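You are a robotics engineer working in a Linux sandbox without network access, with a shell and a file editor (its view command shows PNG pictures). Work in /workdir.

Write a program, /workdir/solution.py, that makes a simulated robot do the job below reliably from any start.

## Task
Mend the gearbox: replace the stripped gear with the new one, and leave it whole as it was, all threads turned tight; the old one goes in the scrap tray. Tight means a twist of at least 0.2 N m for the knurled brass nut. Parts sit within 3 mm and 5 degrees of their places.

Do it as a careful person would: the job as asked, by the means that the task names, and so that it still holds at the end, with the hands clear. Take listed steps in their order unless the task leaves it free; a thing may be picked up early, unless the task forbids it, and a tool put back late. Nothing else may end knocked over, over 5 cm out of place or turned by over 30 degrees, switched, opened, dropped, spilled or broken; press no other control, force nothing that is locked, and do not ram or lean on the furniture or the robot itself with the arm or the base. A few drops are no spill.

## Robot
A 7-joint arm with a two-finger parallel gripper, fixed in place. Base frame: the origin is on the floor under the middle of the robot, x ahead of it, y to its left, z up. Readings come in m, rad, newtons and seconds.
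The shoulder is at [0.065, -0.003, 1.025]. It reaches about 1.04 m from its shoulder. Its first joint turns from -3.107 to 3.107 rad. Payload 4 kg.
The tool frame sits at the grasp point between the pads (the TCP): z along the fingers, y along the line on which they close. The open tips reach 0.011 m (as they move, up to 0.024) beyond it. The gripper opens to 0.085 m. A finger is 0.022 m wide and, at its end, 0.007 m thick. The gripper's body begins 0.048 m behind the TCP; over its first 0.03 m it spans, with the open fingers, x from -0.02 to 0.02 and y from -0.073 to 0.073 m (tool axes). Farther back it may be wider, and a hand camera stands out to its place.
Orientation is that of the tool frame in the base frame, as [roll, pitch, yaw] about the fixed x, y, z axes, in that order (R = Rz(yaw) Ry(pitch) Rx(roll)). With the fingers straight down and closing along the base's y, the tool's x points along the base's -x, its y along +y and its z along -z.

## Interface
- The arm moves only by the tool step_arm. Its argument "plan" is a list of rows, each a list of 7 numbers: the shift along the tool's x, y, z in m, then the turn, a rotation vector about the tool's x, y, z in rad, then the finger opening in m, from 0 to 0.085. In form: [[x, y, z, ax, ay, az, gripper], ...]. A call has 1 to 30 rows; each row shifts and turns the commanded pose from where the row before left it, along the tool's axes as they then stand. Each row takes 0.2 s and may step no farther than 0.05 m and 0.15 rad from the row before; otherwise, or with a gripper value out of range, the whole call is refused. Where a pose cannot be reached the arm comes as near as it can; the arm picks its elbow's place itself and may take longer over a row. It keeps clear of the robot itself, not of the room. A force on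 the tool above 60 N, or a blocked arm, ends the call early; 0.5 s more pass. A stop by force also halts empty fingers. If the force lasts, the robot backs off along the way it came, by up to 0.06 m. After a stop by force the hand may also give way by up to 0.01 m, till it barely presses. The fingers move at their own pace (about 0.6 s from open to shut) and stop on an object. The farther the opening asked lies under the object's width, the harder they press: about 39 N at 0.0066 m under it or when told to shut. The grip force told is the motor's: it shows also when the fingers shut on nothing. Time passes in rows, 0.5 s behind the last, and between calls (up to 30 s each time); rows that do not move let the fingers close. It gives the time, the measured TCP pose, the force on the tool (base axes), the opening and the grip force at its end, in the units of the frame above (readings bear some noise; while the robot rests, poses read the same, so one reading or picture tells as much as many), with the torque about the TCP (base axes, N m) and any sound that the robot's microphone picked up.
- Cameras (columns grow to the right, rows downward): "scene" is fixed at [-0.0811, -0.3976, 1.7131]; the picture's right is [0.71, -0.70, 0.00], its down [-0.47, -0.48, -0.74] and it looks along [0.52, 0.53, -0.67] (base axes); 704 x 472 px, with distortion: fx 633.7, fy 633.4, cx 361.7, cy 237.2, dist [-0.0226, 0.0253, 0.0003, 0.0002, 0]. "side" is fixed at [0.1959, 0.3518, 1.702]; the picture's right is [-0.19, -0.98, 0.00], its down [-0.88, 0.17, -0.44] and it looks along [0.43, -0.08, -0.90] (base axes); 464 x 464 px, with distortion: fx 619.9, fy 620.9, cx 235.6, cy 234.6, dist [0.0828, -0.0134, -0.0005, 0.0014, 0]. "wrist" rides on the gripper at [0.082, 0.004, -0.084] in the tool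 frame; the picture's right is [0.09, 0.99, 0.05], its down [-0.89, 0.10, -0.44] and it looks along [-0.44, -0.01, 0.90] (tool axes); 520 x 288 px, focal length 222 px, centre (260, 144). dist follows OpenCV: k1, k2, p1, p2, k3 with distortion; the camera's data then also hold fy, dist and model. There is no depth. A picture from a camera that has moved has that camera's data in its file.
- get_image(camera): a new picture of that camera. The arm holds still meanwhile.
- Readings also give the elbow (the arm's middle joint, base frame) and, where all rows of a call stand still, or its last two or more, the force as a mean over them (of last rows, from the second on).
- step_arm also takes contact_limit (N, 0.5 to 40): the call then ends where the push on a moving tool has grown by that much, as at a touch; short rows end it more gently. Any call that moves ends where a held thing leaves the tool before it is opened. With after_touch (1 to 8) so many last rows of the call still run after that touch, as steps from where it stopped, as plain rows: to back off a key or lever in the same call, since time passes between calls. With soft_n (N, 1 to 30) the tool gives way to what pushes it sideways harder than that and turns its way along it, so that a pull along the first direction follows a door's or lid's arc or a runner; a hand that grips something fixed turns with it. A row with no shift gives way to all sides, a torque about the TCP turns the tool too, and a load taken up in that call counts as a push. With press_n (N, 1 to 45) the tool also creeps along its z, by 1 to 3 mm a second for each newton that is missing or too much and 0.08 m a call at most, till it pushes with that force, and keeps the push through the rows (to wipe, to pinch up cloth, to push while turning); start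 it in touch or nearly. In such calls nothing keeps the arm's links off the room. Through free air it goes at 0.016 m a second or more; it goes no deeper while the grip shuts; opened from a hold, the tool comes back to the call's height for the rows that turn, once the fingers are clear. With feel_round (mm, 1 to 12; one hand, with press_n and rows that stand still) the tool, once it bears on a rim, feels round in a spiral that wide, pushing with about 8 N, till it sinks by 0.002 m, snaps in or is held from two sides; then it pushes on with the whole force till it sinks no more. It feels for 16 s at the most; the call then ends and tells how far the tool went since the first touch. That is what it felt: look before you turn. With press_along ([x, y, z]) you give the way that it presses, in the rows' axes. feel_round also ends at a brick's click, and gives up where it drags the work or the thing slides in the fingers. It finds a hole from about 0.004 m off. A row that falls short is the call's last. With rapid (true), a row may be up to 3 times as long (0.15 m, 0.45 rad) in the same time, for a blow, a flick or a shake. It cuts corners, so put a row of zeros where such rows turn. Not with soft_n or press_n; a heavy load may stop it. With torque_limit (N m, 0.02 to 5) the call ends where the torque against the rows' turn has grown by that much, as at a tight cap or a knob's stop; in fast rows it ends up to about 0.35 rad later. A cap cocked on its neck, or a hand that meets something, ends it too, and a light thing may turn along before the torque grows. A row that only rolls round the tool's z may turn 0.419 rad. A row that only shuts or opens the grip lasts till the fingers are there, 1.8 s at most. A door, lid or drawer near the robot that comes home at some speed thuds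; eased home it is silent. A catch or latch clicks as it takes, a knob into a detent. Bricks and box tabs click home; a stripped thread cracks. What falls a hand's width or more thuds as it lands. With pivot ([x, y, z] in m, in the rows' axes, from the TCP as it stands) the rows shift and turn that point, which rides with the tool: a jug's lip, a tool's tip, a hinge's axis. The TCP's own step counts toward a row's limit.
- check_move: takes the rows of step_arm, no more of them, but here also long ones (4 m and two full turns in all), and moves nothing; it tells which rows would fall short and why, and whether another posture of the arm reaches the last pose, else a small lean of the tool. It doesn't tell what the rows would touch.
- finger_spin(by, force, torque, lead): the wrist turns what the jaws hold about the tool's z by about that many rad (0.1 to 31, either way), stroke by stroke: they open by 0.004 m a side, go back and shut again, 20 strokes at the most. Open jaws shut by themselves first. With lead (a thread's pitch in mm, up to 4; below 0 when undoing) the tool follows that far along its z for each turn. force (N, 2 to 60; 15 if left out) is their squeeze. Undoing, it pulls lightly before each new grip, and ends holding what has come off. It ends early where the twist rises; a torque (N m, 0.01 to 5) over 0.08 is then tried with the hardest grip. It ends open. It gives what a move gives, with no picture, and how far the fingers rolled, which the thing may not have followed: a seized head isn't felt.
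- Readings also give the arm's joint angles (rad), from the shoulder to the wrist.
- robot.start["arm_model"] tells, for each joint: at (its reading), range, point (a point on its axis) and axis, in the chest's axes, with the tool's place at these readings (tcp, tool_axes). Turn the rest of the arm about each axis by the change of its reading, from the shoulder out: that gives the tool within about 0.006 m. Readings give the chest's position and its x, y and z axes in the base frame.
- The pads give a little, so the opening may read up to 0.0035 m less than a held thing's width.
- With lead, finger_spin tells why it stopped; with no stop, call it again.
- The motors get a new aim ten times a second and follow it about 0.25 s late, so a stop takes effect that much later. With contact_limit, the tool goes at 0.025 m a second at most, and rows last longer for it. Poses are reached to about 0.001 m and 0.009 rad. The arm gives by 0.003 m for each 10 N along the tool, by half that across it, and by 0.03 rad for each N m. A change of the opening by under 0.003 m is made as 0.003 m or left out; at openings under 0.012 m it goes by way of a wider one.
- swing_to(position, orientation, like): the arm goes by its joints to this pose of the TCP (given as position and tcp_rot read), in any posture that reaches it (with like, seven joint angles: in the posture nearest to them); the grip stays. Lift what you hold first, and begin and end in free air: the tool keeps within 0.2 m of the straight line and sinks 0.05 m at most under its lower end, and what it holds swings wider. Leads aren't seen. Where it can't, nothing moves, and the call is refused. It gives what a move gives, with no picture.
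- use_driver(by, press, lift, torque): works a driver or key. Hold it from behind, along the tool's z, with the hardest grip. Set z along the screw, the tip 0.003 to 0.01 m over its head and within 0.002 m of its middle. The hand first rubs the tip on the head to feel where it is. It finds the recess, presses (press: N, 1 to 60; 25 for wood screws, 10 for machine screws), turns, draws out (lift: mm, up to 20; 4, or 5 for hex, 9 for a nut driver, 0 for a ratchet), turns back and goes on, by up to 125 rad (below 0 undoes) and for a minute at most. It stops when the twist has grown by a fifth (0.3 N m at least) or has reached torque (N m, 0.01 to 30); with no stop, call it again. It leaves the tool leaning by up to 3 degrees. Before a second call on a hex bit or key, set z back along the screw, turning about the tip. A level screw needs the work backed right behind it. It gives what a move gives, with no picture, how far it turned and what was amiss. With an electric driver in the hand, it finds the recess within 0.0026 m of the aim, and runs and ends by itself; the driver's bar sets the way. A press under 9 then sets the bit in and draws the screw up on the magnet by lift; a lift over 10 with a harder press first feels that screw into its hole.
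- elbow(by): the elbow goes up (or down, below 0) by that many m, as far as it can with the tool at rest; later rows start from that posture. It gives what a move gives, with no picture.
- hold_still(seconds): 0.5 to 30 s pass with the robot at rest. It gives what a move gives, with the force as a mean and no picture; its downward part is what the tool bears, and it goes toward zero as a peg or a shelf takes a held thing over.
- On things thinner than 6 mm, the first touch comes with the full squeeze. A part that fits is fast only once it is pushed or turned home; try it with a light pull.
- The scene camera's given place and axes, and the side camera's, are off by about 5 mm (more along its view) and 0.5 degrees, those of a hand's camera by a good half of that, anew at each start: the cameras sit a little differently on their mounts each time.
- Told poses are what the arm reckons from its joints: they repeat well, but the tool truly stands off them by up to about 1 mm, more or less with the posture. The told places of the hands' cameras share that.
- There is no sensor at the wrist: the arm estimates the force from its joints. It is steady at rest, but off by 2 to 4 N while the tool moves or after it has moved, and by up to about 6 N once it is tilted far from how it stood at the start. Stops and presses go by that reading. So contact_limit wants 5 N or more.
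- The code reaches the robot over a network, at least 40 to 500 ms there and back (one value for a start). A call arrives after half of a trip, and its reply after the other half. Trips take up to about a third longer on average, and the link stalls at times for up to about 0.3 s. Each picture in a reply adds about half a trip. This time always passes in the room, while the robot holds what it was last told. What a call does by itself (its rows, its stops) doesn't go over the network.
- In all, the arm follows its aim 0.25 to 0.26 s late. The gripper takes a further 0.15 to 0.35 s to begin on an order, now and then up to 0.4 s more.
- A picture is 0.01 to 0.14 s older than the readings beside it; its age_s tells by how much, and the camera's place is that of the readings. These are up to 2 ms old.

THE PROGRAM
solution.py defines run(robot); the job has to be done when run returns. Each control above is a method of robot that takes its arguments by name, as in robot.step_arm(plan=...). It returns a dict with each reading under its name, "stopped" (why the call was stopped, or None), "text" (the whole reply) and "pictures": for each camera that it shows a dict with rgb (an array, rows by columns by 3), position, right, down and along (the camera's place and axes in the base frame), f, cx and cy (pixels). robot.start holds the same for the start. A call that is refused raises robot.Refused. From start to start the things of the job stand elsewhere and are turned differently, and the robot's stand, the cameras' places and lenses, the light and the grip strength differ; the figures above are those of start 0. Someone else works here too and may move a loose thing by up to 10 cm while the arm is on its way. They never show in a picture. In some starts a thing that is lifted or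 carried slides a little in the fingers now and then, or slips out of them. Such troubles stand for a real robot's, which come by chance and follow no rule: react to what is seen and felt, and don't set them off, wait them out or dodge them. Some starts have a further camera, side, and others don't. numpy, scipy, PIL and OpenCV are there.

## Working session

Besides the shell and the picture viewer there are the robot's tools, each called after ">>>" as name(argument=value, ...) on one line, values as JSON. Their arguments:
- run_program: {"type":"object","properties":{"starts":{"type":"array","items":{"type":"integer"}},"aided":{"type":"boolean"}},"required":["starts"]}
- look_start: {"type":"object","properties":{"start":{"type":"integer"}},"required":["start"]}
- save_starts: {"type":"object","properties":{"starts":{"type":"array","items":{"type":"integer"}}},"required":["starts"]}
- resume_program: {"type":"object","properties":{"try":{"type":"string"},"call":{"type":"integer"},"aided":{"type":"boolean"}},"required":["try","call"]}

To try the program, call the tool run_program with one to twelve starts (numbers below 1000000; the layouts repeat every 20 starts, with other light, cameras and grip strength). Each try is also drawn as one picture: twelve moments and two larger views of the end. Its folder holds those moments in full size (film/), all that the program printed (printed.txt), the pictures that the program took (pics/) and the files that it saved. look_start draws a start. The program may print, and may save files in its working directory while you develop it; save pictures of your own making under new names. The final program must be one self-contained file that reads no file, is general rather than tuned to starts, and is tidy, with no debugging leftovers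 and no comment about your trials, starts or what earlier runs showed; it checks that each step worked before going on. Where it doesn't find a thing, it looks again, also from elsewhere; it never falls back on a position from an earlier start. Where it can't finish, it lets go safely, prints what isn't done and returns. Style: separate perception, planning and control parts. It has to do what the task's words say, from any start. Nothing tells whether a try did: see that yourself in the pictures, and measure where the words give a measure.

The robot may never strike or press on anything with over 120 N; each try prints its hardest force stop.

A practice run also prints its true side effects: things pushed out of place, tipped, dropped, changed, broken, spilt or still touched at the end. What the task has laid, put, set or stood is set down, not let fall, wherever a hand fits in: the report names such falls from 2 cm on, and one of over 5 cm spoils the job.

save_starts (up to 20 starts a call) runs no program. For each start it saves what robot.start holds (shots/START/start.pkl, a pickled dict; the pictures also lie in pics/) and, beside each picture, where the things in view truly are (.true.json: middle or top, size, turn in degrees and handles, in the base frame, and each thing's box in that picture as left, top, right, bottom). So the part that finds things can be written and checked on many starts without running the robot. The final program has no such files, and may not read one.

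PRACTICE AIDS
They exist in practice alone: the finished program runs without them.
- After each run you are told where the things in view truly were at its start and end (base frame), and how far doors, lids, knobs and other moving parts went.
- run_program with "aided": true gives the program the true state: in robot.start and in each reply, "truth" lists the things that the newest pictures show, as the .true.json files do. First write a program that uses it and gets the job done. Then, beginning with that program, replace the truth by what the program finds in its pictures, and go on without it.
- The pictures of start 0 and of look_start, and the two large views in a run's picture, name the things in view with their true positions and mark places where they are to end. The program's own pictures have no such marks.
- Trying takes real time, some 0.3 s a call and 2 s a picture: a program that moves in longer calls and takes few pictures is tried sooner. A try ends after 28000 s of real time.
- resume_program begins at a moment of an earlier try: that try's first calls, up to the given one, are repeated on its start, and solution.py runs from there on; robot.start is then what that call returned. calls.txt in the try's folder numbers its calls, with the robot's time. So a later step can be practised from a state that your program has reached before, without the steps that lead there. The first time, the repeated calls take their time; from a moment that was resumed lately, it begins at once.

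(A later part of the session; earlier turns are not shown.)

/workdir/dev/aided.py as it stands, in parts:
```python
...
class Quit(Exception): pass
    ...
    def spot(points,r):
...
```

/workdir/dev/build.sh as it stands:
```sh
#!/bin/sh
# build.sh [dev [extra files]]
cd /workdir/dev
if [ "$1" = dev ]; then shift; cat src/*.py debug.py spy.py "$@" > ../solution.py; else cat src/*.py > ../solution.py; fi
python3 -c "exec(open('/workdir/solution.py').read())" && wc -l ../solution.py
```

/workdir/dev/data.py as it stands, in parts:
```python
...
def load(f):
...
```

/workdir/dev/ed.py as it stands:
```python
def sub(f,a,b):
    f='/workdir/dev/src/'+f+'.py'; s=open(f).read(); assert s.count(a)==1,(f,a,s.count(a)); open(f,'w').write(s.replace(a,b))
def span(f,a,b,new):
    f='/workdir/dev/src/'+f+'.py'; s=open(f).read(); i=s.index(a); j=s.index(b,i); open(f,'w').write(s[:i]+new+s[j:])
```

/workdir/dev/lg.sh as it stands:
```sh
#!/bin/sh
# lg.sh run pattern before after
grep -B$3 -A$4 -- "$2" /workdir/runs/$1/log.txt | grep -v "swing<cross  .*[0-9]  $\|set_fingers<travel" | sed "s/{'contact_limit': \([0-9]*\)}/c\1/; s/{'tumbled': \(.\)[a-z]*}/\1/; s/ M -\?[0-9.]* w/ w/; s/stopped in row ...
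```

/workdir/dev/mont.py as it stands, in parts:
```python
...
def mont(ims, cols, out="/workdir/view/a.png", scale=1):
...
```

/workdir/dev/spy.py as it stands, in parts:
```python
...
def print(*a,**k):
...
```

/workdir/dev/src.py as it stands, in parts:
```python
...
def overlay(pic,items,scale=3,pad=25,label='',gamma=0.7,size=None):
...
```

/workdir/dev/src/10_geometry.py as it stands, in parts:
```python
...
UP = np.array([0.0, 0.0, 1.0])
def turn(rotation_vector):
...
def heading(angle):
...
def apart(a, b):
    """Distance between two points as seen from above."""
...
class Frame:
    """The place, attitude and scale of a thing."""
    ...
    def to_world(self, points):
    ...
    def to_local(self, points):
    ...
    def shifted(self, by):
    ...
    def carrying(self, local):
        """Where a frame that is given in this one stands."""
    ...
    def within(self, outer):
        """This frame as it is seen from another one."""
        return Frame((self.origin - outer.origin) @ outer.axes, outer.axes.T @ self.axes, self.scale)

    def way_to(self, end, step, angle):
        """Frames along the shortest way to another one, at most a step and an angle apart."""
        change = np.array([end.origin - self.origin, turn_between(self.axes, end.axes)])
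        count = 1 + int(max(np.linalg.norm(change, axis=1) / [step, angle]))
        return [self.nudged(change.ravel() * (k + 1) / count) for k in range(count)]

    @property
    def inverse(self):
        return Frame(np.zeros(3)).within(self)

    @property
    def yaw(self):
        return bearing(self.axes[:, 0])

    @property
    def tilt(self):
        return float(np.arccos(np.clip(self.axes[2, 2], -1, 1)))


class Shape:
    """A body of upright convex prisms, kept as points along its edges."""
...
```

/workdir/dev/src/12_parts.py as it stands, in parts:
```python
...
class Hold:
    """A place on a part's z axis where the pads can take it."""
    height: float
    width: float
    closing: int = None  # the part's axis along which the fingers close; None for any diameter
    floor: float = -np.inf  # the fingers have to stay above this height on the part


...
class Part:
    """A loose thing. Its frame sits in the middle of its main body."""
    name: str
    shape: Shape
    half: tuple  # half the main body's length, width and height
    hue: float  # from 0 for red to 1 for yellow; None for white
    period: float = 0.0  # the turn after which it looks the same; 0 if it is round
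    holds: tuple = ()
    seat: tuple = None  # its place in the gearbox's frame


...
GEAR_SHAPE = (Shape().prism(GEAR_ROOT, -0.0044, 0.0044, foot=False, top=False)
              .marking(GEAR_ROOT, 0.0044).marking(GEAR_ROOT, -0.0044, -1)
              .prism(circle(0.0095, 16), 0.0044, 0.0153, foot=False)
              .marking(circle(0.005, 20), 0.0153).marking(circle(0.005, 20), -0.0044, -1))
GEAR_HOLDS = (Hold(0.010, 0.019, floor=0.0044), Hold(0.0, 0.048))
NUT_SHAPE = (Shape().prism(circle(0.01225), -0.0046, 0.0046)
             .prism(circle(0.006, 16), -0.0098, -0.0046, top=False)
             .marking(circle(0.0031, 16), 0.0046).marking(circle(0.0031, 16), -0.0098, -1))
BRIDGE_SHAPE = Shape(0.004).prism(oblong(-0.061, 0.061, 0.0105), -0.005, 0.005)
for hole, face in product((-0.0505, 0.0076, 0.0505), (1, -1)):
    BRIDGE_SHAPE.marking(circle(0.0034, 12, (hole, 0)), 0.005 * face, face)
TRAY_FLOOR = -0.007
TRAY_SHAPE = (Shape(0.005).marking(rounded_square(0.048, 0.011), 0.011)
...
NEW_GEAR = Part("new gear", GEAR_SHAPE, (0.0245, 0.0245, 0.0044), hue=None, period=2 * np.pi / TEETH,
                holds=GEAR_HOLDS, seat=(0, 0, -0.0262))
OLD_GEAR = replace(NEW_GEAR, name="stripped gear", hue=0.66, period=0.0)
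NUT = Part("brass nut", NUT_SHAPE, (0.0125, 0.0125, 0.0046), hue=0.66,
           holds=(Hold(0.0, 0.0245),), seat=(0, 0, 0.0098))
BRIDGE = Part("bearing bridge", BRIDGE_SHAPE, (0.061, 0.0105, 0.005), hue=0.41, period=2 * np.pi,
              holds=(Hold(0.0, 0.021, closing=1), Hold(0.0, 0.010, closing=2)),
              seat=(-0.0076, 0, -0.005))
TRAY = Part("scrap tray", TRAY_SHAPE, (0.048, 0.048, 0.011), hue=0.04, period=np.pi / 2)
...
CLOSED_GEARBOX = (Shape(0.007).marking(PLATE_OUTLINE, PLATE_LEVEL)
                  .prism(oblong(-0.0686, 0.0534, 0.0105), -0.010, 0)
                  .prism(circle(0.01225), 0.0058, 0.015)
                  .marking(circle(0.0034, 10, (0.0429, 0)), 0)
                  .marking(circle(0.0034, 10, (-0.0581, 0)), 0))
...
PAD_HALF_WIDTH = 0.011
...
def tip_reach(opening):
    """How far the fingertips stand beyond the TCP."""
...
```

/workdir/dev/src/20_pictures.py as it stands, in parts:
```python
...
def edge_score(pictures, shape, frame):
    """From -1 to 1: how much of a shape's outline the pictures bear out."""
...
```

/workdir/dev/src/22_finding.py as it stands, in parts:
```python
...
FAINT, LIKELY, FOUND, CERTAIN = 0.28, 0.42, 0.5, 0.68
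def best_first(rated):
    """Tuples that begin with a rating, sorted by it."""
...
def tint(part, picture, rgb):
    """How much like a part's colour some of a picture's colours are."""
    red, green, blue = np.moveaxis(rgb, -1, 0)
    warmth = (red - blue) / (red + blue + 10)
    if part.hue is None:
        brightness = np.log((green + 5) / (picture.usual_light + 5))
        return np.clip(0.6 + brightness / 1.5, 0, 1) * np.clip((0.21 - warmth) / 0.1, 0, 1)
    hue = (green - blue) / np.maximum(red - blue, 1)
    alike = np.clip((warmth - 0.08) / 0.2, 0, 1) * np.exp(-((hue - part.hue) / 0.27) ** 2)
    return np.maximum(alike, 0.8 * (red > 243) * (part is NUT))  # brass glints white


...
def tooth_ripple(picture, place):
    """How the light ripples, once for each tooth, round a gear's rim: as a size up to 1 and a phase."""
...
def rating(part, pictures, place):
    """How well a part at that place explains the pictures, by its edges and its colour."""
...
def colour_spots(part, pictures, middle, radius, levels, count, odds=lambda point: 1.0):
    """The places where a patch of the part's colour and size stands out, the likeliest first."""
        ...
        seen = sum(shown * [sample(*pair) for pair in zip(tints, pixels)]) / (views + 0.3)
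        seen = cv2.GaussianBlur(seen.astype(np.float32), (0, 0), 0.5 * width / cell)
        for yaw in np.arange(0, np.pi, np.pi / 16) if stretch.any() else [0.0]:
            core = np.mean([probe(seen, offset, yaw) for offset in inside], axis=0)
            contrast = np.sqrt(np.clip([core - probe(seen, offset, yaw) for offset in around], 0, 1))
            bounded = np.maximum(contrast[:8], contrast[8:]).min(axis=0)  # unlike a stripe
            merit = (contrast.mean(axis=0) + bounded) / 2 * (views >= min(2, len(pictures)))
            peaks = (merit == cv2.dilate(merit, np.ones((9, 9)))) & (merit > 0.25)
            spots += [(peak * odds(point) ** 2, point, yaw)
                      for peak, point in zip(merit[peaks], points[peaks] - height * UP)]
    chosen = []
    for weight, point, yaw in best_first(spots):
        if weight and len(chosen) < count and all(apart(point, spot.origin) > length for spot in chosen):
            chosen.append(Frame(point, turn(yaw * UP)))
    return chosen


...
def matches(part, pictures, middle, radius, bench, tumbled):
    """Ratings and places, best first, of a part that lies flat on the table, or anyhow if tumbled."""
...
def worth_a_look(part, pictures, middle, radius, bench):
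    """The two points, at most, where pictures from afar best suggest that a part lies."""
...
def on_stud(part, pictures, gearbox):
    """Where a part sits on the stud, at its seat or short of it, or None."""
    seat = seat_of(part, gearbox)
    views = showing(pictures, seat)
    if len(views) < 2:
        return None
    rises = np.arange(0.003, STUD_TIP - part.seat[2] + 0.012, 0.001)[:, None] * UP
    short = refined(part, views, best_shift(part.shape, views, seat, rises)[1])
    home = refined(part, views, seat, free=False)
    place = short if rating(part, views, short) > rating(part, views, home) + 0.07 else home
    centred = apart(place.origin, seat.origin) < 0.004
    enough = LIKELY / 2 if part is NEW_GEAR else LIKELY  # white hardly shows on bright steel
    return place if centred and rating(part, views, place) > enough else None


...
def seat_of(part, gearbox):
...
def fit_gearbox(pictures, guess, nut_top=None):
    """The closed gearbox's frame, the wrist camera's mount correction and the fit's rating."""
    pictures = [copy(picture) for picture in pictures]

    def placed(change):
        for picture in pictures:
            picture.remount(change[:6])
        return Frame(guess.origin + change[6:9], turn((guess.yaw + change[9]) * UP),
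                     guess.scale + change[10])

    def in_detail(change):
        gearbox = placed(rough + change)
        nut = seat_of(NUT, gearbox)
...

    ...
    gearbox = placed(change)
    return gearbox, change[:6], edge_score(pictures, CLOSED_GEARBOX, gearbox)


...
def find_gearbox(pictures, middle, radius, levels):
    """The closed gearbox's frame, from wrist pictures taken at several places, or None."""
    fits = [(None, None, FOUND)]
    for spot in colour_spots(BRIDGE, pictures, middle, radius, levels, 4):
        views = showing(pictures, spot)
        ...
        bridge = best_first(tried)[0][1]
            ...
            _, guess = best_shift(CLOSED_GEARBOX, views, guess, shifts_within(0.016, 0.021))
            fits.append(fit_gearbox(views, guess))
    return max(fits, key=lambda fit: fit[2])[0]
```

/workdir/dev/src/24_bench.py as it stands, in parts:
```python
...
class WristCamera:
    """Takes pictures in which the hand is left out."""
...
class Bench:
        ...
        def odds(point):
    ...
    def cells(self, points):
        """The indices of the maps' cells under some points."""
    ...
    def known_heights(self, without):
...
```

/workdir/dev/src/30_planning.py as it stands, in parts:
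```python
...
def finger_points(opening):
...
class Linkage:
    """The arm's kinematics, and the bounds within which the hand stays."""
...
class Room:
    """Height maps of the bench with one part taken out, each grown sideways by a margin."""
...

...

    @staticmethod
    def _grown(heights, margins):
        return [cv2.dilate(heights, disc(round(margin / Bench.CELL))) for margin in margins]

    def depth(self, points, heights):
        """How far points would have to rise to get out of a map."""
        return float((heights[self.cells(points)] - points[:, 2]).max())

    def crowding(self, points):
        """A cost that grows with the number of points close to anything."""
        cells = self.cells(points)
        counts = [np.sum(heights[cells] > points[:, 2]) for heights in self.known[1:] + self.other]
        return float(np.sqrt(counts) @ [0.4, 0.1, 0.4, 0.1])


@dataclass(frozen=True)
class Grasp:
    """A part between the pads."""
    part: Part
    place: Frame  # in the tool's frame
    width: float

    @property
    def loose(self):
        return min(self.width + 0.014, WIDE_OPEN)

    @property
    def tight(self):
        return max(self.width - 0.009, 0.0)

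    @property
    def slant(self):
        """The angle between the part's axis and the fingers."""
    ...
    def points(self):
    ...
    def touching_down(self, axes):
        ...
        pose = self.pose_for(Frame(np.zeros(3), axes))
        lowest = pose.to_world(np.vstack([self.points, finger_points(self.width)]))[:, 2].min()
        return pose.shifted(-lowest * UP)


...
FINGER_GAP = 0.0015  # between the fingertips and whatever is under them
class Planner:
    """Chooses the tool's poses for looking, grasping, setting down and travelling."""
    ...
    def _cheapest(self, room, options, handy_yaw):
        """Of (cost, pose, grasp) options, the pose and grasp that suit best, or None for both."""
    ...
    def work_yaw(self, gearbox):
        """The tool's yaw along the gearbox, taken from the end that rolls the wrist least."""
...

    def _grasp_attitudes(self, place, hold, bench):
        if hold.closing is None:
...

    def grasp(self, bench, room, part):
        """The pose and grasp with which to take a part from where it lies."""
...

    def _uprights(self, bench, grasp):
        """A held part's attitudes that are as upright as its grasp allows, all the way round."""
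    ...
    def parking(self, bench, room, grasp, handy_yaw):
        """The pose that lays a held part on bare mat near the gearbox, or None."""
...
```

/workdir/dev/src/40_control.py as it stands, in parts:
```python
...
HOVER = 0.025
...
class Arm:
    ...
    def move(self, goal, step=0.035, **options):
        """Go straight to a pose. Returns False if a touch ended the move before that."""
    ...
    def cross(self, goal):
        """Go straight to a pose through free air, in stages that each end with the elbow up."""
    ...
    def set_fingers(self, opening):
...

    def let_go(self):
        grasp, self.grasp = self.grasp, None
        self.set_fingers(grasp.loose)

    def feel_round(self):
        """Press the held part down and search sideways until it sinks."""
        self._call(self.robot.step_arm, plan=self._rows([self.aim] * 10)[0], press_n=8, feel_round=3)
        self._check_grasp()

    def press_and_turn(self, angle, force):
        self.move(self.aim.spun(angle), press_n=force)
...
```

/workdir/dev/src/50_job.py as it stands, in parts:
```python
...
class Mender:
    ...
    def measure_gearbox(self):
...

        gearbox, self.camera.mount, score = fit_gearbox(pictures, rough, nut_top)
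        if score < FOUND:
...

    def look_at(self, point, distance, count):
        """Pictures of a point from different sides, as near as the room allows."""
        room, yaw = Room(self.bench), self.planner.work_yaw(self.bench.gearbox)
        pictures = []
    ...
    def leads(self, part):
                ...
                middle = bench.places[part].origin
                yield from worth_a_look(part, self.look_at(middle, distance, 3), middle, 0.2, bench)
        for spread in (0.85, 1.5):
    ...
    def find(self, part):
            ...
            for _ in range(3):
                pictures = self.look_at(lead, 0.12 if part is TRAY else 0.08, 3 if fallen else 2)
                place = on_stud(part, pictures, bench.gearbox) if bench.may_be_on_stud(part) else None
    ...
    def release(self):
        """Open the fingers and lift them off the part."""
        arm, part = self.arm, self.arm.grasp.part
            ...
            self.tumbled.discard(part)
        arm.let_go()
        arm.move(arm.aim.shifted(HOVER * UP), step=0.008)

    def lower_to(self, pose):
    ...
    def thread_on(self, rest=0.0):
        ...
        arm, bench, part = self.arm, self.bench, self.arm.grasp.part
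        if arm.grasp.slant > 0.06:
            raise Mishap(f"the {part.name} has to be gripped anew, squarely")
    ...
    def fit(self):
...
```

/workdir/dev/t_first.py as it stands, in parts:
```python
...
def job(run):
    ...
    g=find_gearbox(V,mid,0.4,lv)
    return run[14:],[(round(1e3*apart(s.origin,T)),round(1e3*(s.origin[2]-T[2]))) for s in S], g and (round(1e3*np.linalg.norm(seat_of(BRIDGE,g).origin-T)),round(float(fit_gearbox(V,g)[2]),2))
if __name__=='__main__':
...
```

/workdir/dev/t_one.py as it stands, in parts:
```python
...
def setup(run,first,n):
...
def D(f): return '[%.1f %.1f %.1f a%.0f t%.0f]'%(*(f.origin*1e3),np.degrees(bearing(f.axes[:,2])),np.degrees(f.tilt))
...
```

```bash
cd /workdir/dev && python3 - <<'E'
from ed import *
sub('12_parts','''    hue: float  # from 0 for red to 1 for yellow; None for white
''','''    hue: float  # from 0 for red to 1 for yellow; None for white
    warmth: float = 0.28  # how far its red outweighs its blue
''')
sub('12_parts','''hue=0.41, period=2 * np.pi,
              holds=(Hold(0.0, 0.021, closing=1), Hold(0.0, 0.010, closing=2)),
''','''hue=0.39, warmth=0.6,
              period=2 * np.pi, holds=(Hold(0.0, 0.021, closing=1), Hold(0.0, 0.010, closing=2)),
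''')
sub('22_finding','np.clip((warmth - 0.08) / 0.2, 0, 1) * np.exp','np.clip(1.4 * warmth / part.warmth - 0.4, 0, 1) * np.exp')
sub('22_finding','''            spots += [(peak * odds(point) ** 2, point, yaw)
                      for peak, point in zip(merit[peaks], points[peaks] - height * UP)]
    chosen = []
    for weight, point, yaw in best_first(spots):
        if weight and len(chosen) < count and all(apart(point, spot.origin) > length for spot in chosen):
            chosen.append(Frame(point, turn(yaw * UP)))
    return chosen
''','''            spots += [(peak, point - height * UP, yaw) for peak, point in zip(merit[peaks], points[peaks])]
    chosen = []
    for peak, point, yaw in best_first(spots):
        if (len(chosen) < 4 * count and all(apart(point, spot.origin) > length for _, spot in chosen)
                and odds(point)):
            chosen.append((peak * odds(point) ** 2, Frame(point, turn(yaw * UP))))
    return [spot for _, spot in best_first(chosen)[:count]]
''')
sub('22_finding','colour_spots(BRIDGE, pictures, middle, radius, levels, 4)','colour_spots(BRIDGE, pictures, middle, radius, levels, 8)')
E
cd ..; python3 dev/t_first.py '0*'
```

```text
016_start43 [(8, -5), (56, -77), (120, -161), (75, 79), (592, -29), (273, -149)] (10, 0.69)
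016_start45 [(2, 1), (333, -71), (67, -107), (317, -71), (388, -83), (315, -83)] (7, 0.81)
016_start47 [(12, 2), (63, -58), (65, 86), (358, -70), (128, -118), (294, -106)] (3, 0.79)
016_start48 [(8, 2), (460, -82), (322, -70), (342, -82), (343, -82), (361, -82)] (5, 0.82)
020_start49 [(8, 5), (63, -103), (365, -103), (346, -67), (305, -43), (265, -55)] (2, 0.82)
016_start6 [(10, -1), (444, -61), (323, -61), (342, -61), (324, -73), (321, -73)] (2, 0.81)
020_start22 [(9, -10), (414, -94), (70, -82), (67, 98), (389, -154), (352, -22)] (2, 0.78)
020_start60 [(13, -3), (273, -75), (343, -63), (81, -87), (69, 93), (412, -159)] (4, 0.79)
022_start61 [(4, 0), (80, -108), (140, -48), (287, -48), (60, -12), (336, -60)] (1, 0.8)
020_start62 [(9, -10), (59, -82), (72, 98), (322, -70), (129, -154), (387, -166)] (8, 0.76)
020_start63 [(5, -5), (98, -113), (65, 79), (170, -161), (243, -77), (303, -65)] (2, 0.8)
022_start64 [(6, -10), (77, -82), (276, -94), (297, -70), (57, 86), (552, -46)] (13, 0.8)
020_start65 [(7, 13), (318, -59), (335, -59), (382, -59), (325, -59), (341, -59)] (4, 0.83)
020_start66 [(5, -1), (326, -73), (65, -109), (344, -73), (445, -61), (307, -61)] (5, 0.82)
020_start67 [(5, 2), (63, -58), (64, 86), (524, 62), (133, -118), (518, -142)] (4, 0.75)
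020_start68 [(5, 2), (65, -106), (71, 2), (58, -34), (130, -166), (343, -82)] (3, 0.82)
020_start69 [(5, 5), (68, -115), (367, -103), (56, -91), (66, 29), (347, -67)] (2, 0.82)
022_start80 [(9, -3), (83, -87), (286, -87), (323, -63), (69, 93), (329, -63)] (1, 0.76)
022_start81 [(7, 0), (76, -108), (298, -96), (508, -48), (350, -60), (58, -12)] (22, 0.79)
022_start82 [(12, 2), (317, -70), (387, -166), (347, -94), (345, -70), (438, 26)] (6, 0.76)
022_start83 [(1, -5), (124, -149), (64, 67), (63, -65), (308, -65), (279, -149)] (4, 0.77)
022_start84 [(6, -10), (83, -94), (55, 86), (555, -58), (276, -94), (314, -70)] (5, 0.78)
022_start85 [(5, 1), (343, -59), (322, -59), (390, -71), (327, -71), (300, -59)] (2, 0.82)
022_start86 [(2, -1), (62, -109), (72, 11), (331, -73), (126, -169), (335, -61)] (3, 0.8)
022_start87 [(7, -10), (78, -82), (64, 74), (147, -142), (280, -82), (320, -70)] (4, 0.75)
022_start88 [(3, 2), (343, -82), (335, -58), (325, -70), (319, -70), (296, -58)] (7, 0.81)
022_start89 [(14, 5), (59, -103), (126, -175), (342, -67), (53, -55), (322, -67)] (2, 0.81)
```

```bash
cd /workdir/dev && python3 - <<'E'
from ed import *
sub('22_finding','''            fits.append(fit_gearbox(views, guess))
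    return max(fits, key=lambda fit: fit[2])[0]
''','''            fits.append(fit_gearbox(views, guess))
        if best_first(fits)[0][0] > CERTAIN:
            break
    return best_first(fits)[0][1]
''')
sub('22_finding','fits = [(None, None, FOUND)]','fits = [(FOUND, None)]')
sub('22_finding','''"""The closed gearbox's frame, the wrist camera's mount correction and the fit's rating."""''','''"""A rating, the closed gearbox's frame and the correction for the wrist camera's mount."""''')
sub('22_finding','return gearbox, change[:6], edge_score(pictures, CLOSED_GEARBOX, gearbox)','return edge_score(pictures, CLOSED_GEARBOX, gearbox), gearbox, change[:6]')
sub('50_job','gearbox, self.camera.mount, score = fit_gearbox','score, gearbox, self.camera.mount = fit_gearbox')
E
sed -i 's/fit_gearbox(V,g)\[2\]/fit_gearbox(V,g)[0]/; s/round(1e3\*np.linalg.norm(seat_of(BRIDGE,g).origin-T))/(1e3*(seat_of(BRIDGE,g).origin-T)).round().tolist()/; s/lv,6)/lv,1)/' t_first.py
cd ..; python3 dev/t_first.py '0*' | paste - -; cat dev/t_seat.py; python3 dev/t_seat.py '022_start87'
```

```text
016_start43 [(8, -5)] ([2.0, 3.0, -10.0], 0.69)	016_start45 [(2, 1)] ([-3.0, -3.0, -6.0], 0.81)
016_start47 [(12, 2)] ([3.0, 1.0, -1.0], 0.79)	016_start48 [(8, 2)] ([1.0, 2.0, -4.0], 0.82)
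020_start49 [(8, 5)] ([1.0, 1.0, 1.0], 0.82)	016_start6 [(10, -1)] ([0.0, 2.0, -0.0], 0.81)
020_start22 [(9, -10)] ([-2.0, -1.0, -2.0], 0.78)	020_start60 [(13, -3)] ([4.0, 1.0, -1.0], 0.79)
022_start61 [(4, 0)] ([-1.0, -1.0, -0.0], 0.8)	020_start62 [(9, -10)] ([-1.0, -2.0, -8.0], 0.76)
020_start63 [(5, -5)] ([1.0, -1.0, -1.0], 0.8)	022_start64 [(6, -10)] ([-1.0, 2.0, -5.0], 0.8)
020_start65 [(7, 13)] ([3.0, 0.0, 2.0], 0.83)	020_start66 [(5, -1)] ([5.0, -0.0, -3.0], 0.82)
020_start67 [(5, 2)] ([-1.0, 1.0, -3.0], 0.75)	020_start68 [(5, 2)] ([3.0, 1.0, 1.0], 0.82)
020_start69 [(5, 5)] ([-2.0, -0.0, 2.0], 0.82)	022_start80 [(9, -3)] ([1.0, 0.0, -0.0], 0.76)
022_start81 [(7, 0)] ([-1.0, -1.0, -5.0], 0.79)	022_start82 [(12, 2)] ([-1.0, -3.0, -6.0], 0.76)
022_start83 [(1, -5)] ([0.0, -1.0, -5.0], 0.77)	022_start84 [(6, -10)] ([-1.0, 1.0, -5.0], 0.78)
022_start85 [(5, 1)] ([1.0, 1.0, 1.0], 0.82)	022_start86 [(2, -1)] ([0.0, -0.0, -3.0], 0.8)
022_start87 [(7, -10)] ([1.0, -1.0, -7.0], 0.75)	022_start88 [(3, 2)] ([1.0, 2.0, -6.0], 0.81)
022_start89 [(14, 5)] ([1.0, 0.0, 2.0], 0.81)	
import sys; sys.path.insert(0,'/workdir/dev')
from t_map import *
import re
ims=[]
for run in sorted(glob.glob('/workdir/runs/'+sys.argv[1])):
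    b,st=bench_of(sorted(glob.glob(run+'/state*.pkl'))[0]); L=open(run+'/log.txt').read().split('\n'); pics=[]; out=[]
    for i,l in enumerate(L):
        if ' PIC ' in l and 'look_at' in l: pics.append(int(l.split()[2]))
        m=re.match(r'  # on_stud (.*?)  (.*)',l)
        if m:
            part={p.name:p for p in NAMES}[m.group(1)]; V=[wrist(load(glob.glob(run+'/p%03d_*'%k)[0]),st) for k in pics]
            seat=seat_of(part,b.gearbox); rises = np.arange(0.004, STUD_TIP - part.seat[2] + 0.012, 0.001)[:, None] * UP
            P=refined(part,V,best_shift(part.shape,V,seat,rises)[1]); S=refined(part,V,seat,free=False)
            out.append('%s seat %.2f d%.1f up %.2f z%.1f t%.0f'%(part.name[:4],rating(part,V,S),1e3*apart(S.origin,seat.origin),rating(part,V,P),P.within(seat).origin[2]*1e3,np.degrees(P.tilt)))
            if part is NEW_GEAR and rating(part,V,S)<0.45: ims+=[overlay(v,[(part.shape,S)],size=250,label=run[-7:]) for v in V]
        if l.startswith('  #'): pics=[]
    print(run[-7:],' | '.join(out))
if ims: mont(ims,6)
start87 stri seat 0.40 d0.3 up 0.38 z0.3 t4 | stri seat 0.40 d0.5 up 0.28 z2.9 t5
```

```bash
cd /workdir; dev/lg.sh 022_start82 "PRINT Trying again: the bearing bridge is not" 3 70 170 | grep -v "cross<travel\|PIC"; python3 dev/t_map.py 2 '022_start82/state*'; ls runs/022_start82/*.pkl | tail -12
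```

```text
  # FORCED DROP bearing bridge ['cross','travel','park','bring']
  # PRINT Trying again: the bearing bridge is not between the pads.
114 422.9  set_fingers<let_go  [0.4391,0.3147,0.8524] [3.14,-0.002,0.691] F [-0.7,-1.0,0.5] w 0.0357 0.1   
115 424.4  release<free_hand  [0.4397,0.3144,0.8779] [3.14,-0.002,0.691] F [-0.9,0.7,-1.9] w 0.0357 0.0   
118 428.7 swing_to swing<cross  [0.4511,0.2893,0.8534] [3.14,0.0,1.175] F [1.2,0.9,0.4] w 0.0847 0.1   
120 431.4 swing_to swing<cross  [0.4622,0.263,0.8295] [3.14,0.002,1.658] F [0.1,1.0,-0.5] w 0.0847 0.0   
122 432.7  rise<travel  [0.4624,0.2633,0.8496] [3.138,0.002,1.658] F [-1.7,-0.2,-0.2] w 0.0847 0.1   
124 435.3 swing_to swing<cross  [0.3503,0.3003,0.8585] [3.14,0.002,1.658] F [0.9,-1.2,1.0] w 0.0847 0.1   
127 438.1 swing_to swing<cross  [0.4654,0.3377,0.8502] [3.138,0.002,1.658] F [-0.5,0.8,-0.4] w 0.0847 0.1   
128 439.2  travel<look_at  [0.4652,0.3373,0.8289] [3.14,0.002,1.658] F [-0.5,-0.6,0.7] w 0.0847 0.2   
  # best_match bearing bridge F (0.3101,'[442.3 301.9 748.7 y-129 t0]') 0.9s
  # best_match bearing bridge T (0.9853,'[439.4 307.5 753.9 y-129 t91]') 11.8s
  # === BRING stripped gear scrap
130 453.3  rise<travel  [0.4651,0.337,0.8398] [3.14,0.002,1.658] F [-0.3,0.3,0.9] w 0.0847 0.2   
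132 457.0 swing_to swing<cross  [0.6723,0.0576,0.8747] [3.14,0.002,1.658] F [-1.8,0.1,0.6] w 0.0847 0.1   
135 460.0 swing_to swing<cross  [0.5506,0.0909,0.8744] [3.14,0.002,1.658] F [0.0,-0.3,0.5] w 0.0847 0.0   
  # best_match scrap tray F (0.8123,'[643.7 102.0 754.7 y67 t0]') 0.2s
  # grasp stripped gear  ('[520.5 228.7 809.9 y95 t180]','G[0.0 0.0 29.7 y-180 t180]') 0.1s
139 464.9 swing_to swing<cross  [0.5206,0.2289,0.8395] [3.14,0.002,1.658] F [-0.7,0.0,1.7] w 0.0333 0.1   
140 465.9  travel<take  [0.5206,0.2291,0.835] [3.138,0.002,1.658] F [-0.1,0.6,2.6] w 0.0333 0.0   
141 468.4  feel_to<take c6 [0.5205,0.2287,0.8095] [3.14,0.002,1.658] F [-0.8,0.8,1.9] w 0.0333 0.1   
142 469.7  set_fingers<close_on  [0.5207,0.2286,0.8096] [3.14,0.002,1.658] F [-0.2,-0.1,1.1] w 0.0197 38.3   
  # shift_in_hand stripped gear  -0.0004 0.0s
144 474.4  feel_to<lift_free c25 [0.5205,0.2286,0.8608] [3.14,0.002,1.658] F [-0.3,-0.7,0.0] w 0.0197 38.5   
  # scrapping  [643.7 102.3 781.5 y95 t180] 0.0s
145 475.4  rise<travel  [0.5208,0.2287,0.8627] [3.14,0.002,1.658] F [-1.6,0.9,0.7] w 0.0197 38.6   
147 478.2 swing_to swing<cross  [0.6439,0.102,0.8629] [3.14,0.002,1.658] F [0.1,0.0,0.6] w 0.0197 38.5   
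148 479.6  travel<scrap  [0.6445,0.1026,0.8116] [3.14,0.002,1.658] F [-0.6,0.3,0.6] w 0.0197 39.1   
  # tracked scrap tray  [644.9 103.0 754.7 y66 t0] 0.0s
150 484.6  lower_to<scrap c6 [0.6441,0.1026,0.7811] [3.14,0.002,1.658] F [0.5,0.0,1.1] w 0.0197 38.6  TOUCH 
151 485.9  set_fingers<let_go  [0.6441,0.1025,0.7811] [3.14,0.002,1.658] F [0.4,0.1,0.8] w 0.0337 0.1   
152 487.4  release<scrap  [0.6436,0.1024,0.8062] [3.14,0.002,1.658] F [-0.6,-1.2,-0.1] w 0.0337 0.0   
153 488.4  rise<travel  [0.6434,0.1024,0.8142] [3.14,0.002,1.658] F [-0.2,0.1,-0.8] w 0.0337 0.1   
156 492.2 swing_to swing<cross  [0.6729,0.0587,0.8744] [3.14,0.002,1.658] F [-1.1,1.7,0.3] w 0.0853 0.1   
159 495.2 swing_to swing<cross  [0.5516,0.0924,0.875] [3.14,0.002,1.658] F [-0.1,0.9,0.4] w 0.0853 0.0   
  # best_match scrap tray F (0.659,'[642.6 99.7 754.7 y67 t0]') 0.2s
162 498.4 swing_to swing<cross  [0.6668,0.0507,0.8315] [3.14,0.002,1.658] F [-2.1,-0.1,0.0] w 0.0853 0.1   
165 501.2 swing_to swing<cross  [0.5699,0.0773,0.8317] [3.14,0.002,1.658] F [0.1,-0.3,1.6] w 0.0853 0.1   
  # best_match stripped gear F (0.7392,'[644.0 101.8 748.1 y0 t0]') 0.1s
  # === BRING new gear fit
168 504.4 swing_to swing<cross  [0.4926,0.0126,0.8281] [3.14,0.002,1.658] F [-0.9,-1.3,-0.6] w 0.0853 0.0   
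171 507.0 swing_to swing<cross  [0.3954,0.0385,0.8284] [3.14,0.002,1.658] F [0.2,-0.4,0.3] w 0.0853 0.1   
runs/022_start82/p036_look_at.pkl
runs/022_start82/p037_look_at.pkl
runs/022_start82/p038_look_at.pkl
runs/022_start82/p039_look_at.pkl
runs/022_start82/p040_track.pkl
runs/022_start82/p041_shift_of_load.pkl
runs/022_start82/start.pkl
runs/022_start82/state061.pkl
runs/022_start82/state098.pkl
runs/022_start82/state129.pkl
runs/022_start82/state166.pkl
runs/022_start82/state194.pkl
```

```bash
cd /workdir; grep -n "best_match\|FORCED\|worth\|PRINT\|# grasp" runs/022_start83/log.txt | sed -n '5,14p' | cut -c1-130; grep -n "best_match\|FORCED\|worth\|PRINT\|# grasp\|track\|close_on" runs/022_start86/log.txt | tail -62 | head -44| cut -c1-170; python3 dev/pz.py 3 300 BRIDGE 022_start83:19-21
```

```text
99:  # grasp bearing bridge  ('[617.4 386.2 816.9 y95 t180]', 'G[-0.0 -0.0 19.3 y-180 t180]') 0.0s
113:  # FORCED DROP bearing bridge ['cross', 'travel', 'park', 'bring']
116:  # PRINT Trying again: the bearing bridge is not between the pads.
130:  # best_match bearing bridge {'tumbled': False} (0.4624, '[487.9 352.5 745.9 y-77 t0]') 0.7s
131:  # best_match bearing bridge {'tumbled': True} (0.7593, '[494.7 358.6 758.6 y-84 t12]') 12.8s
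143:  # best_match bearing bridge {'tumbled': False} (0.4458, '[493.0 354.8 745.9 y-82 t0]') 0.6s
144:  # best_match bearing bridge {'tumbled': True} (0.8284, '[495.3 358.3 760.2 y-84 t11]') 10.7s
145:  # grasp bearing bridge  (None, None) 0.0s
146:  # PRINT Trying again: the hand can't get at the bearing bridge.
156:  # best_match bearing bridge {'tumbled': False} (0.4426, '[493.9 355.2 745.9 y-84 t0]') 1.0s
326:  # best_match brass nut {'tumbled': True} (0.5534, '[656.1 113.6 743.0 y0 t172]') 7.8s
336:  # best_match brass nut {'tumbled': False} (0.5092, '[654.9 113.2 746.2 y0 t0]') 0.1s
337:  # best_match brass nut {'tumbled': True} (0.5236, '[656.3 113.6 742.7 y9 t173]') 7.6s
338:  # best_match stripped gear {'tumbled': False} (0.8658, '[706.3 -3.0 740.9 y-0 t0]') 0.1s
339:  # grasp brass nut  ('[654.9 114.4 771.2 y90 t170]', 'G[3.2 -0.0 24.8 y90 t170]') 0.0s
345:287 PIC 57 track wrist knurled[0.656, 0.114, 0.745]y-179t171
346:  # tracked brass nut  None 0.0s
347:  # PRINT Trying again: the brass nut seems to have been moved.
359:  # best_match brass nut {'tumbled': False} (0.5591, '[655.0 113.2 746.2 y-0 t0]') 0.1s
360:  # best_match brass nut {'tumbled': True} (0.5727, '[656.2 113.6 742.8 y-10 t172]') 9.0s
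361:  # grasp brass nut  ('[655.0 114.3 771.2 y90 t170]', 'G[3.2 0.0 24.8 y91 t170]') 0.0s
367:304 PIC 61 track wrist knurled[0.656, 0.114, 0.745]y-179t171
368:  # tracked brass nut  None 0.0s
370:306 568.3  set_fingers<close_on  [0.655, 0.1141, 0.7724] [3.14, 0.176, 1.571] F [-1.6, 0.6, 3.0] M -0.04 w 0.016 0.9   
371:  # PRINT Trying again: the brass nut is not between the pads.
385:  # best_match brass nut {'tumbled': False} (0.5385, '[652.2 113.4 746.2 y-0 t0]') 0.1s
386:  # best_match brass nut {'tumbled': True} (0.5612, '[653.6 113.7 743.1 y-0 t173]') 8.6s
387:  # grasp brass nut  ('[652.2 114.6 771.2 y90 t170]', 'G[3.2 0.0 24.8 y90 t170]') 0.0s
393:325 PIC 65 track wrist knurled[0.653, 0.114, 0.745]y-180t173
394:  # tracked brass nut  None 0.0s
396:327 597.7  set_fingers<close_on  [0.6528, 0.1144, 0.7729] [3.136, 0.176, 1.574] F [-1.0, -0.6, 3.5] M -0.07 w 0.0156 0.4   
397:  # PRINT Trying again: the brass nut is not between the pads.
411:  # best_match brass nut {'tumbled': False} (0.5254, '[653.9 113.1 746.2 y-0 t0]') 0.1s
412:  # best_match brass nut {'tumbled': True} (0.5338, '[655.0 113.6 743.0 y9 t173]') 8.9s
413:  # grasp brass nut  ('[653.9 114.3 771.2 y-90 t170]', 'G[-3.2 -0.0 24.8 y-90 t170]') 0.0s
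426:353 PIC 69 track wrist knurled[0.655, 0.114, 0.745]y180t172
427:  # tracked brass nut  [654.6 111.6 746.2 y-0 t0] 0.0s
429:355 640.5  set_fingers<close_on  [0.655, 0.1134, 0.7729] [-3.14, -0.169, -1.567] F [-1.5, 0.3, 3.8] M -0.01 w 0.0152 0.0   
430:  # PRINT Trying again: the brass nut is not between the pads.
450:  # best_match brass nut {'tumbled': False} (0.5505, '[653.0 113.0 746.2 y1 t0]') 0.1s
451:  # best_match brass nut {'tumbled': True} (0.5737, '[654.1 113.4 743.0 y-10 t173]') 8.6s
452:  # grasp brass nut  ('[653.0 114.2 771.2 y90 t170]', 'G[3.2 0.0 24.8 y89 t170]') 0.0s
458:380 PIC 73 track wrist knurled[0.654, 0.114, 0.745]y177t172
459:  # tracked brass nut  None 0.0s
461:382 680.0  set_fingers<close_on  [0.6528, 0.1141, 0.7704] [-3.142, 0.176, 1.572] F [-1.0, 0.5, 0.9] M 0.04 w 0.0156 0.2   
462:  # PRINT Trying again: the brass nut is not between the pads.
476:  # best_match brass nut {'tumbled': False} (0.5629, '[651.2 112.4 741.1 y-0 t180]') 0.1s
477:  # best_match brass nut {'tumbled': True} (0.5626, '[651.1 112.4 740.9 y-10 t179]') 8.6s
478:  # grasp brass nut  (None, None) 0.0s
479:  # PRINT Trying again: the hand can't get at the brass nut.
489:  # best_match brass nut {'tumbled': False} (0.5671, '[651.1 112.3 741.1 y0 t180]') 0.1s
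490:  # best_match brass nut {'tumbled': True} (0.5719, '[651.1 112.5 741.4 y9 t179]') 7.2s
491:  # grasp brass nut  (None, None) 0.0s
492:  # PRINT Trying again: the hand can't get at the brass nut.
```

View /workdir/view/a.png

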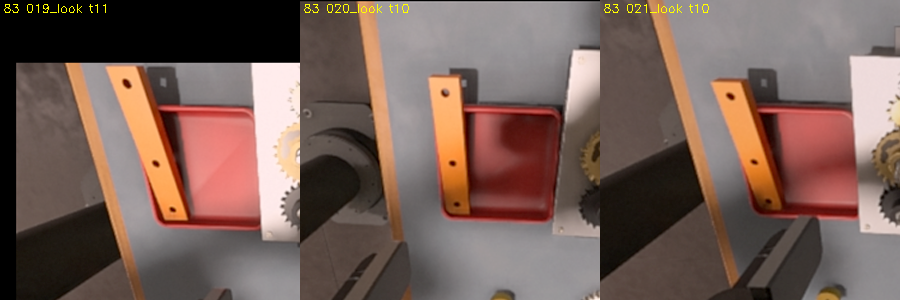

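```bash
cd /workdir; cat > /tmp/t.py <<'E'
import sys; sys.path.insert(0,'/workdir/dev')
from t_one import *
ims=[]
for first in (58,74):
    b,V,mid,rad,O=setup('022_start86',first,3)
    M=matches(NUT,V,mid,rad,b,False)[:2]
    for s,p in M:
        print(s,D(p),[round(edge_score([v],NUT_SHAPE,p),2) for v in V]); ims+=[overlay(v,[(NUT_SHAPE,p)],size=200,pad=20) for v in V]
b,V,mid,rad,O=setup('022_start87',33,3); s=seat_of(OLD_GEAR,b.gearbox)
ims+=[overlay(v,[(GEAR_SHAPE,s)],size=200,pad=10) for v in V]; print([round(rating(OLD_GEAR,[v],s),2) for v in V],[round(edge_score([v],GEAR_SHAPE,s),2) for v in V],[abs(tooth_ripple(v,s)) for v in V])
mont(ims,6)
E
python3 /tmp/t.py
```

```text
0.5602679425349529 [655.0 113.2 746.2 a0 t0] [np.float64(0.83), np.float64(0.48), np.float64(0.39)]
0.5406338693394038 [655.5 112.9 741.1 a-90 t180] [np.float64(0.78), np.float64(0.43), np.float64(0.42)]
0.5626753537652296 [651.2 112.4 741.1 a-90 t180] [np.float64(0.84), np.float64(0.41), np.float64(0.45)]
0.4821135557197877 [651.3 112.4 746.2 a0 t0] [np.float64(0.85), np.float64(0.27), np.float64(0.35)]
[np.float64(0.44), np.float64(0.21), np.float64(0.38)] [np.float64(0.39), np.float64(0.21), np.float64(0.36)] [np.float64(0.3247908073724537), np.float64(0.12091792673868826), np.float64(0.29043781561426163)]
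```

View /workdir/view/a.png

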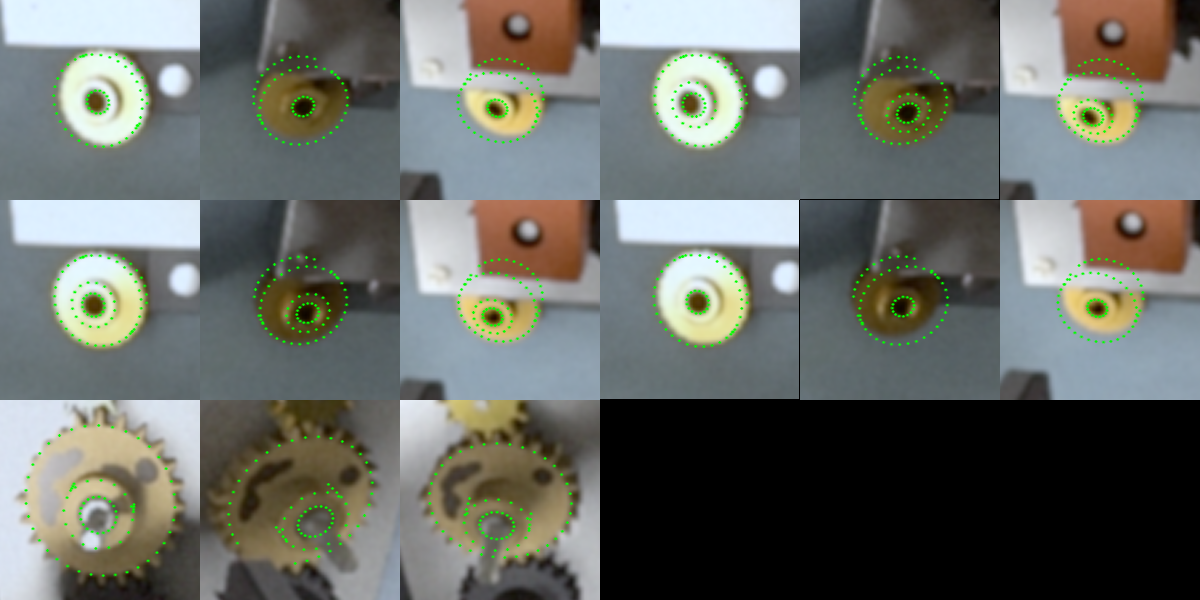

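```bash
cd /workdir/dev && python3 - <<'E'
from ed import *
sub('12_parts','''    floor: float = -np.inf  # the fingers have to stay above this height on the part
''','''    shoulder: float = -np.inf  # the height of a wider body's face, which the fingers have to clear
    slides: tuple = (0, 0.007, -0.007)  # how far beside the axis the pads' middle may be
''')
sub('12_parts','Hold(0.010, 0.019, floor=0.0044)','Hold(0.010, 0.019, shoulder=0.0044)')
sub('12_parts','''BRIDGE_SHAPE = Shape(0.004)''','''NUT_HOLDS = (Hold(0.0, 0.0245), Hold(-0.0055, 0.012, shoulder=-0.0046))
BRIDGE_SHAPE = Shape(0.004)''')
sub('12_parts','''TRAY_FLOOR = -0.007''','''BRIDGE_HOLDS = tuple(Hold(0.0, width, closing, slides=(0, 0.02, -0.02, 0.035, -0.035, 0.05, -0.05))
                     for width, closing in ((0.021, 1), (0.010, 2)))
TRAY_FLOOR = -0.007''')
sub('12_parts','''hue=0.66,
           holds=(Hold(0.0, 0.0245),), seat''','''hue=0.66,
           holds=NUT_HOLDS, seat''')
sub('12_parts','''holds=(Hold(0.0, 0.021, closing=1), Hold(0.0, 0.010, closing=2)),
              seat''','''holds=BRIDGE_HOLDS, seat''')
sub('22_finding','''    enough = LIKELY / 2 if part is NEW_GEAR else LIKELY  # white hardly shows on bright steel
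''','''    enough = {NEW_GEAR: LIKELY / 2, OLD_GEAR: FAINT}.get(part, LIKELY)  # they hardly show on steel
''')
span('30_planning','    def grasp(self, bench, room, part):','    def _uprights(','''    @staticmethod
    def _pads_on(room, place, hold, axes, slide):
        """The pose that has the pads on a hold as deep as there is room, and the share they cover."""
        width = hold.width * place.scale
        tip, across = tip_reach(width), place.axes[:, 1 if hold.closing == 2 else 2]
        middle, beside = place.to_world(hold.height * UP), slide * np.cross(across, axes[:, 1])
        downhill = np.clip(-1.5 * axes[2, 0], -1, 1)  # a leaning pad takes the part with its lower corner
        on_pad = [0.007 * downhill, 0, tip - 0.007 + 0.0025 * abs(downhill)]
        pose = Frame(middle + beside - axes @ on_pad, axes)

        points, side = pose.to_world(finger_points(width)), np.sign(hold.height - hold.shoulder)
        into_part = np.max(side * (hold.shoulder - place.to_local(points)[:, 2])) * place.scale
        if into_part > 0 and side * place.axes[2, 2] < 0.55:
            return pose, 0.0
        pose = pose.shifted(max(0, FINGER_GAP + max(into_part, room.depth(points, room.known[0]))) * UP)
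        touch = middle if hold.closing is None else middle + beside
        x, _, z = pose.to_local(touch + np.linspace(-0.0045, 0.0045, 19)[:, None] * across).T
        return pose, np.mean((np.abs(x) < PAD_HALF_WIDTH) & (z < tip))

    def grasp(self, bench, room, part):
        """The pose and grasp with which to take a part from where it lies."""
        place, options = bench.places[part], []
        for hold in part.holds:
            for axes, slide in product(self._grasp_attitudes(place, hold, bench), hold.slides):
                pose, cover = self._pads_on(room, place, hold, axes, slide)
                if cover > 0.35:
                    grasp = Grasp(part, place.within(pose), hold.width * place.scale)
                    insecure = 2 * (1 - cover) + 10 * grasp.width + 4 * bool(slide) + 20 * abs(slide)
                    options.append((insecure + grasp.slant + 8 * grasp.least_tilt, pose, grasp))
        return self._cheapest(room, options, self.work_yaw(bench.gearbox))

''')
sub('30_planning','''    @property
    def least_tilt(self):''','''    @property
    def square(self):
        return self.slant < 0.06 and abs(self.place.origin[0]) < 0.003

    @property
    def least_tilt(self):''')
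sub('30_planning','''        lowest = pose.to_world(np.vstack([self.points, finger_points(self.width)]))[:, 2].min()
        return pose.shifted(-lowest * UP)''','''        points = np.vstack([self.points, finger_points(self.width), finger_points(self.loose)])
        return pose.shifted(-pose.to_world(points)[:, 2].min() * UP)''')
sub('30_planning','''    def _grasp_attitudes(''','''    def view_yaw(self, bench, part, point):
        """The tool's yaw at which nothing known hides a part from the camera, if there is one."""
        heights, climb = bench.known_heights(part), np.arange(0.005, 0.08, 0.005)[:, None]

        def hidden(yaw):
            sight = point + climb * UP - (0.012 + 0.65 * climb) * heading(yaw)
            return np.any(heights[bench.cells(sight)] > sight[:, 2])

        return min(self.work_yaw(bench.gearbox) - np.arange(3) * np.pi / 2, key=hidden)

    def _grasp_attitudes(''')
span('40_control','    def let_go(','    def feel_round(','''    def let_go(self):
        """Open the fingers and draw them back; a hand that leans sideways first makes room for that."""
        grasp, self.grasp = self.grasp, None
        dip = abs(self.aim.axes[2, 1]) * (grasp.loose - grasp.width) / 2
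        if dip > 0.001:
            self.move(self.aim.shifted(dip * UP))
        self.set_fingers(grasp.loose)
        self.move(self.aim.shifted(-HOVER * self.aim.axes[:, 2]), step=0.008)

''')
sub('50_job','''        """Open the fingers and lift them off the part."""''','''        """Let go of the held part, and note where that was."""''')
sub('50_job','''        arm.let_go()
        arm.move(arm.aim.shifted(HOVER * UP), step=0.008)
''','''        arm.let_go()
''')
sub('50_job','if arm.grasp.slant > 0.06:','if not arm.grasp.square:')
sub('50_job','''    def look_at(self, point, distance, count):
        """Pictures of a point from different sides, as near as the room allows."""
        room, yaw = Room(self.bench), self.planner.work_yaw(self.bench.gearbox)''','''    def look_at(self, part, point, distance, count):
        """Pictures, from different sides, of a point where a part may be, as near as the room allows."""
        room, yaw = Room(self.bench), self.planner.view_yaw(self.bench, part, point)''')
sub('50_job','''                yield from worth_a_look(part, self.look_at(middle, distance, 3), middle, 0.2, bench)''','''                pictures = self.look_at(part, middle, distance, 3)
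                yield from worth_a_look(part, pictures, middle, 0.2, bench)''')
sub('50_job','self.look_at(lead, ','self.look_at(part, lead, ')
E
cat > /tmp/t.py <<'E'
import sys; sys.path.insert(0,'/workdir/dev')
from t_one import *
def planner(run,b):
    st=pickle.load(open('/workdir/runs/'+run+'/start.pkl','rb')); cam=WristCamera(types.SimpleNamespace(start=st)); L=Linkage(st,cam.on_tool); L.gearbox=b.gearbox
    return Planner(L,cam.on_tool)
for run,first,part,pl in (('022_start83',19,BRIDGE,None),('022_start82',37,BRIDGE,None),('022_start86',74,NUT,None)):
    b,V,mid,rad,O=setup(run,first,3); P=planner(run,b)
    b.places[part]=matches(part,V,mid,rad,b,True)[0][1]; t=time.time()
    pose,g=P.grasp(b,Room(b,part),part); print(D(b.places[part]),pose and (D(pose),D(g.place),g.width),time.time()-t)
    if pose: q=P.parking(b,Room(b,part),g,-1.5); print('  park',q and (D(q),D(q.carrying(g.place))))
E
python3 /tmp/t.py
```

```text
[494.8 358.7 758.5 a-71 t13] ('[490.8 406.3 786.4 a112 t170]', '[-51.8 0.0 19.2 a180 t178]', np.float64(0.020716299523447425)) 0.03663492202758789
  park ('[589.7 248.2 765.1 a-85 t178]', '[594.4 195.9 747.8 a95 t0]')
[439.2 307.6 754.2 a141 t91] ('[438.9 307.9 771.2 a-39 t179]', '[-0.0 0.0 17.0 a-90 t90]', np.float64(0.01012839525277925)) 0.0380406379699707
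  park ('[419.6 119.7 773.8 a-175 t143]', '[409.5 118.8 760.1 a-175 t53]')
[651.1 112.4 741.0 a164 t179] ('[651.6 106.6 772.6 a-96 t170]', '[11.2 0.2 30.1 a0 t10]', np.float64(0.011957840576060261)) 0.14051413536071777
  park ('[574.7 153.1 757.8 a90 t119]', '[574.8 184.8 752.8 a90 t109]')
```

```bash
cd /workdir && cp -r dev/src dev/src_023 && dev/build.sh dev x_drop.py
```

```text
1922 ../solution.py
```

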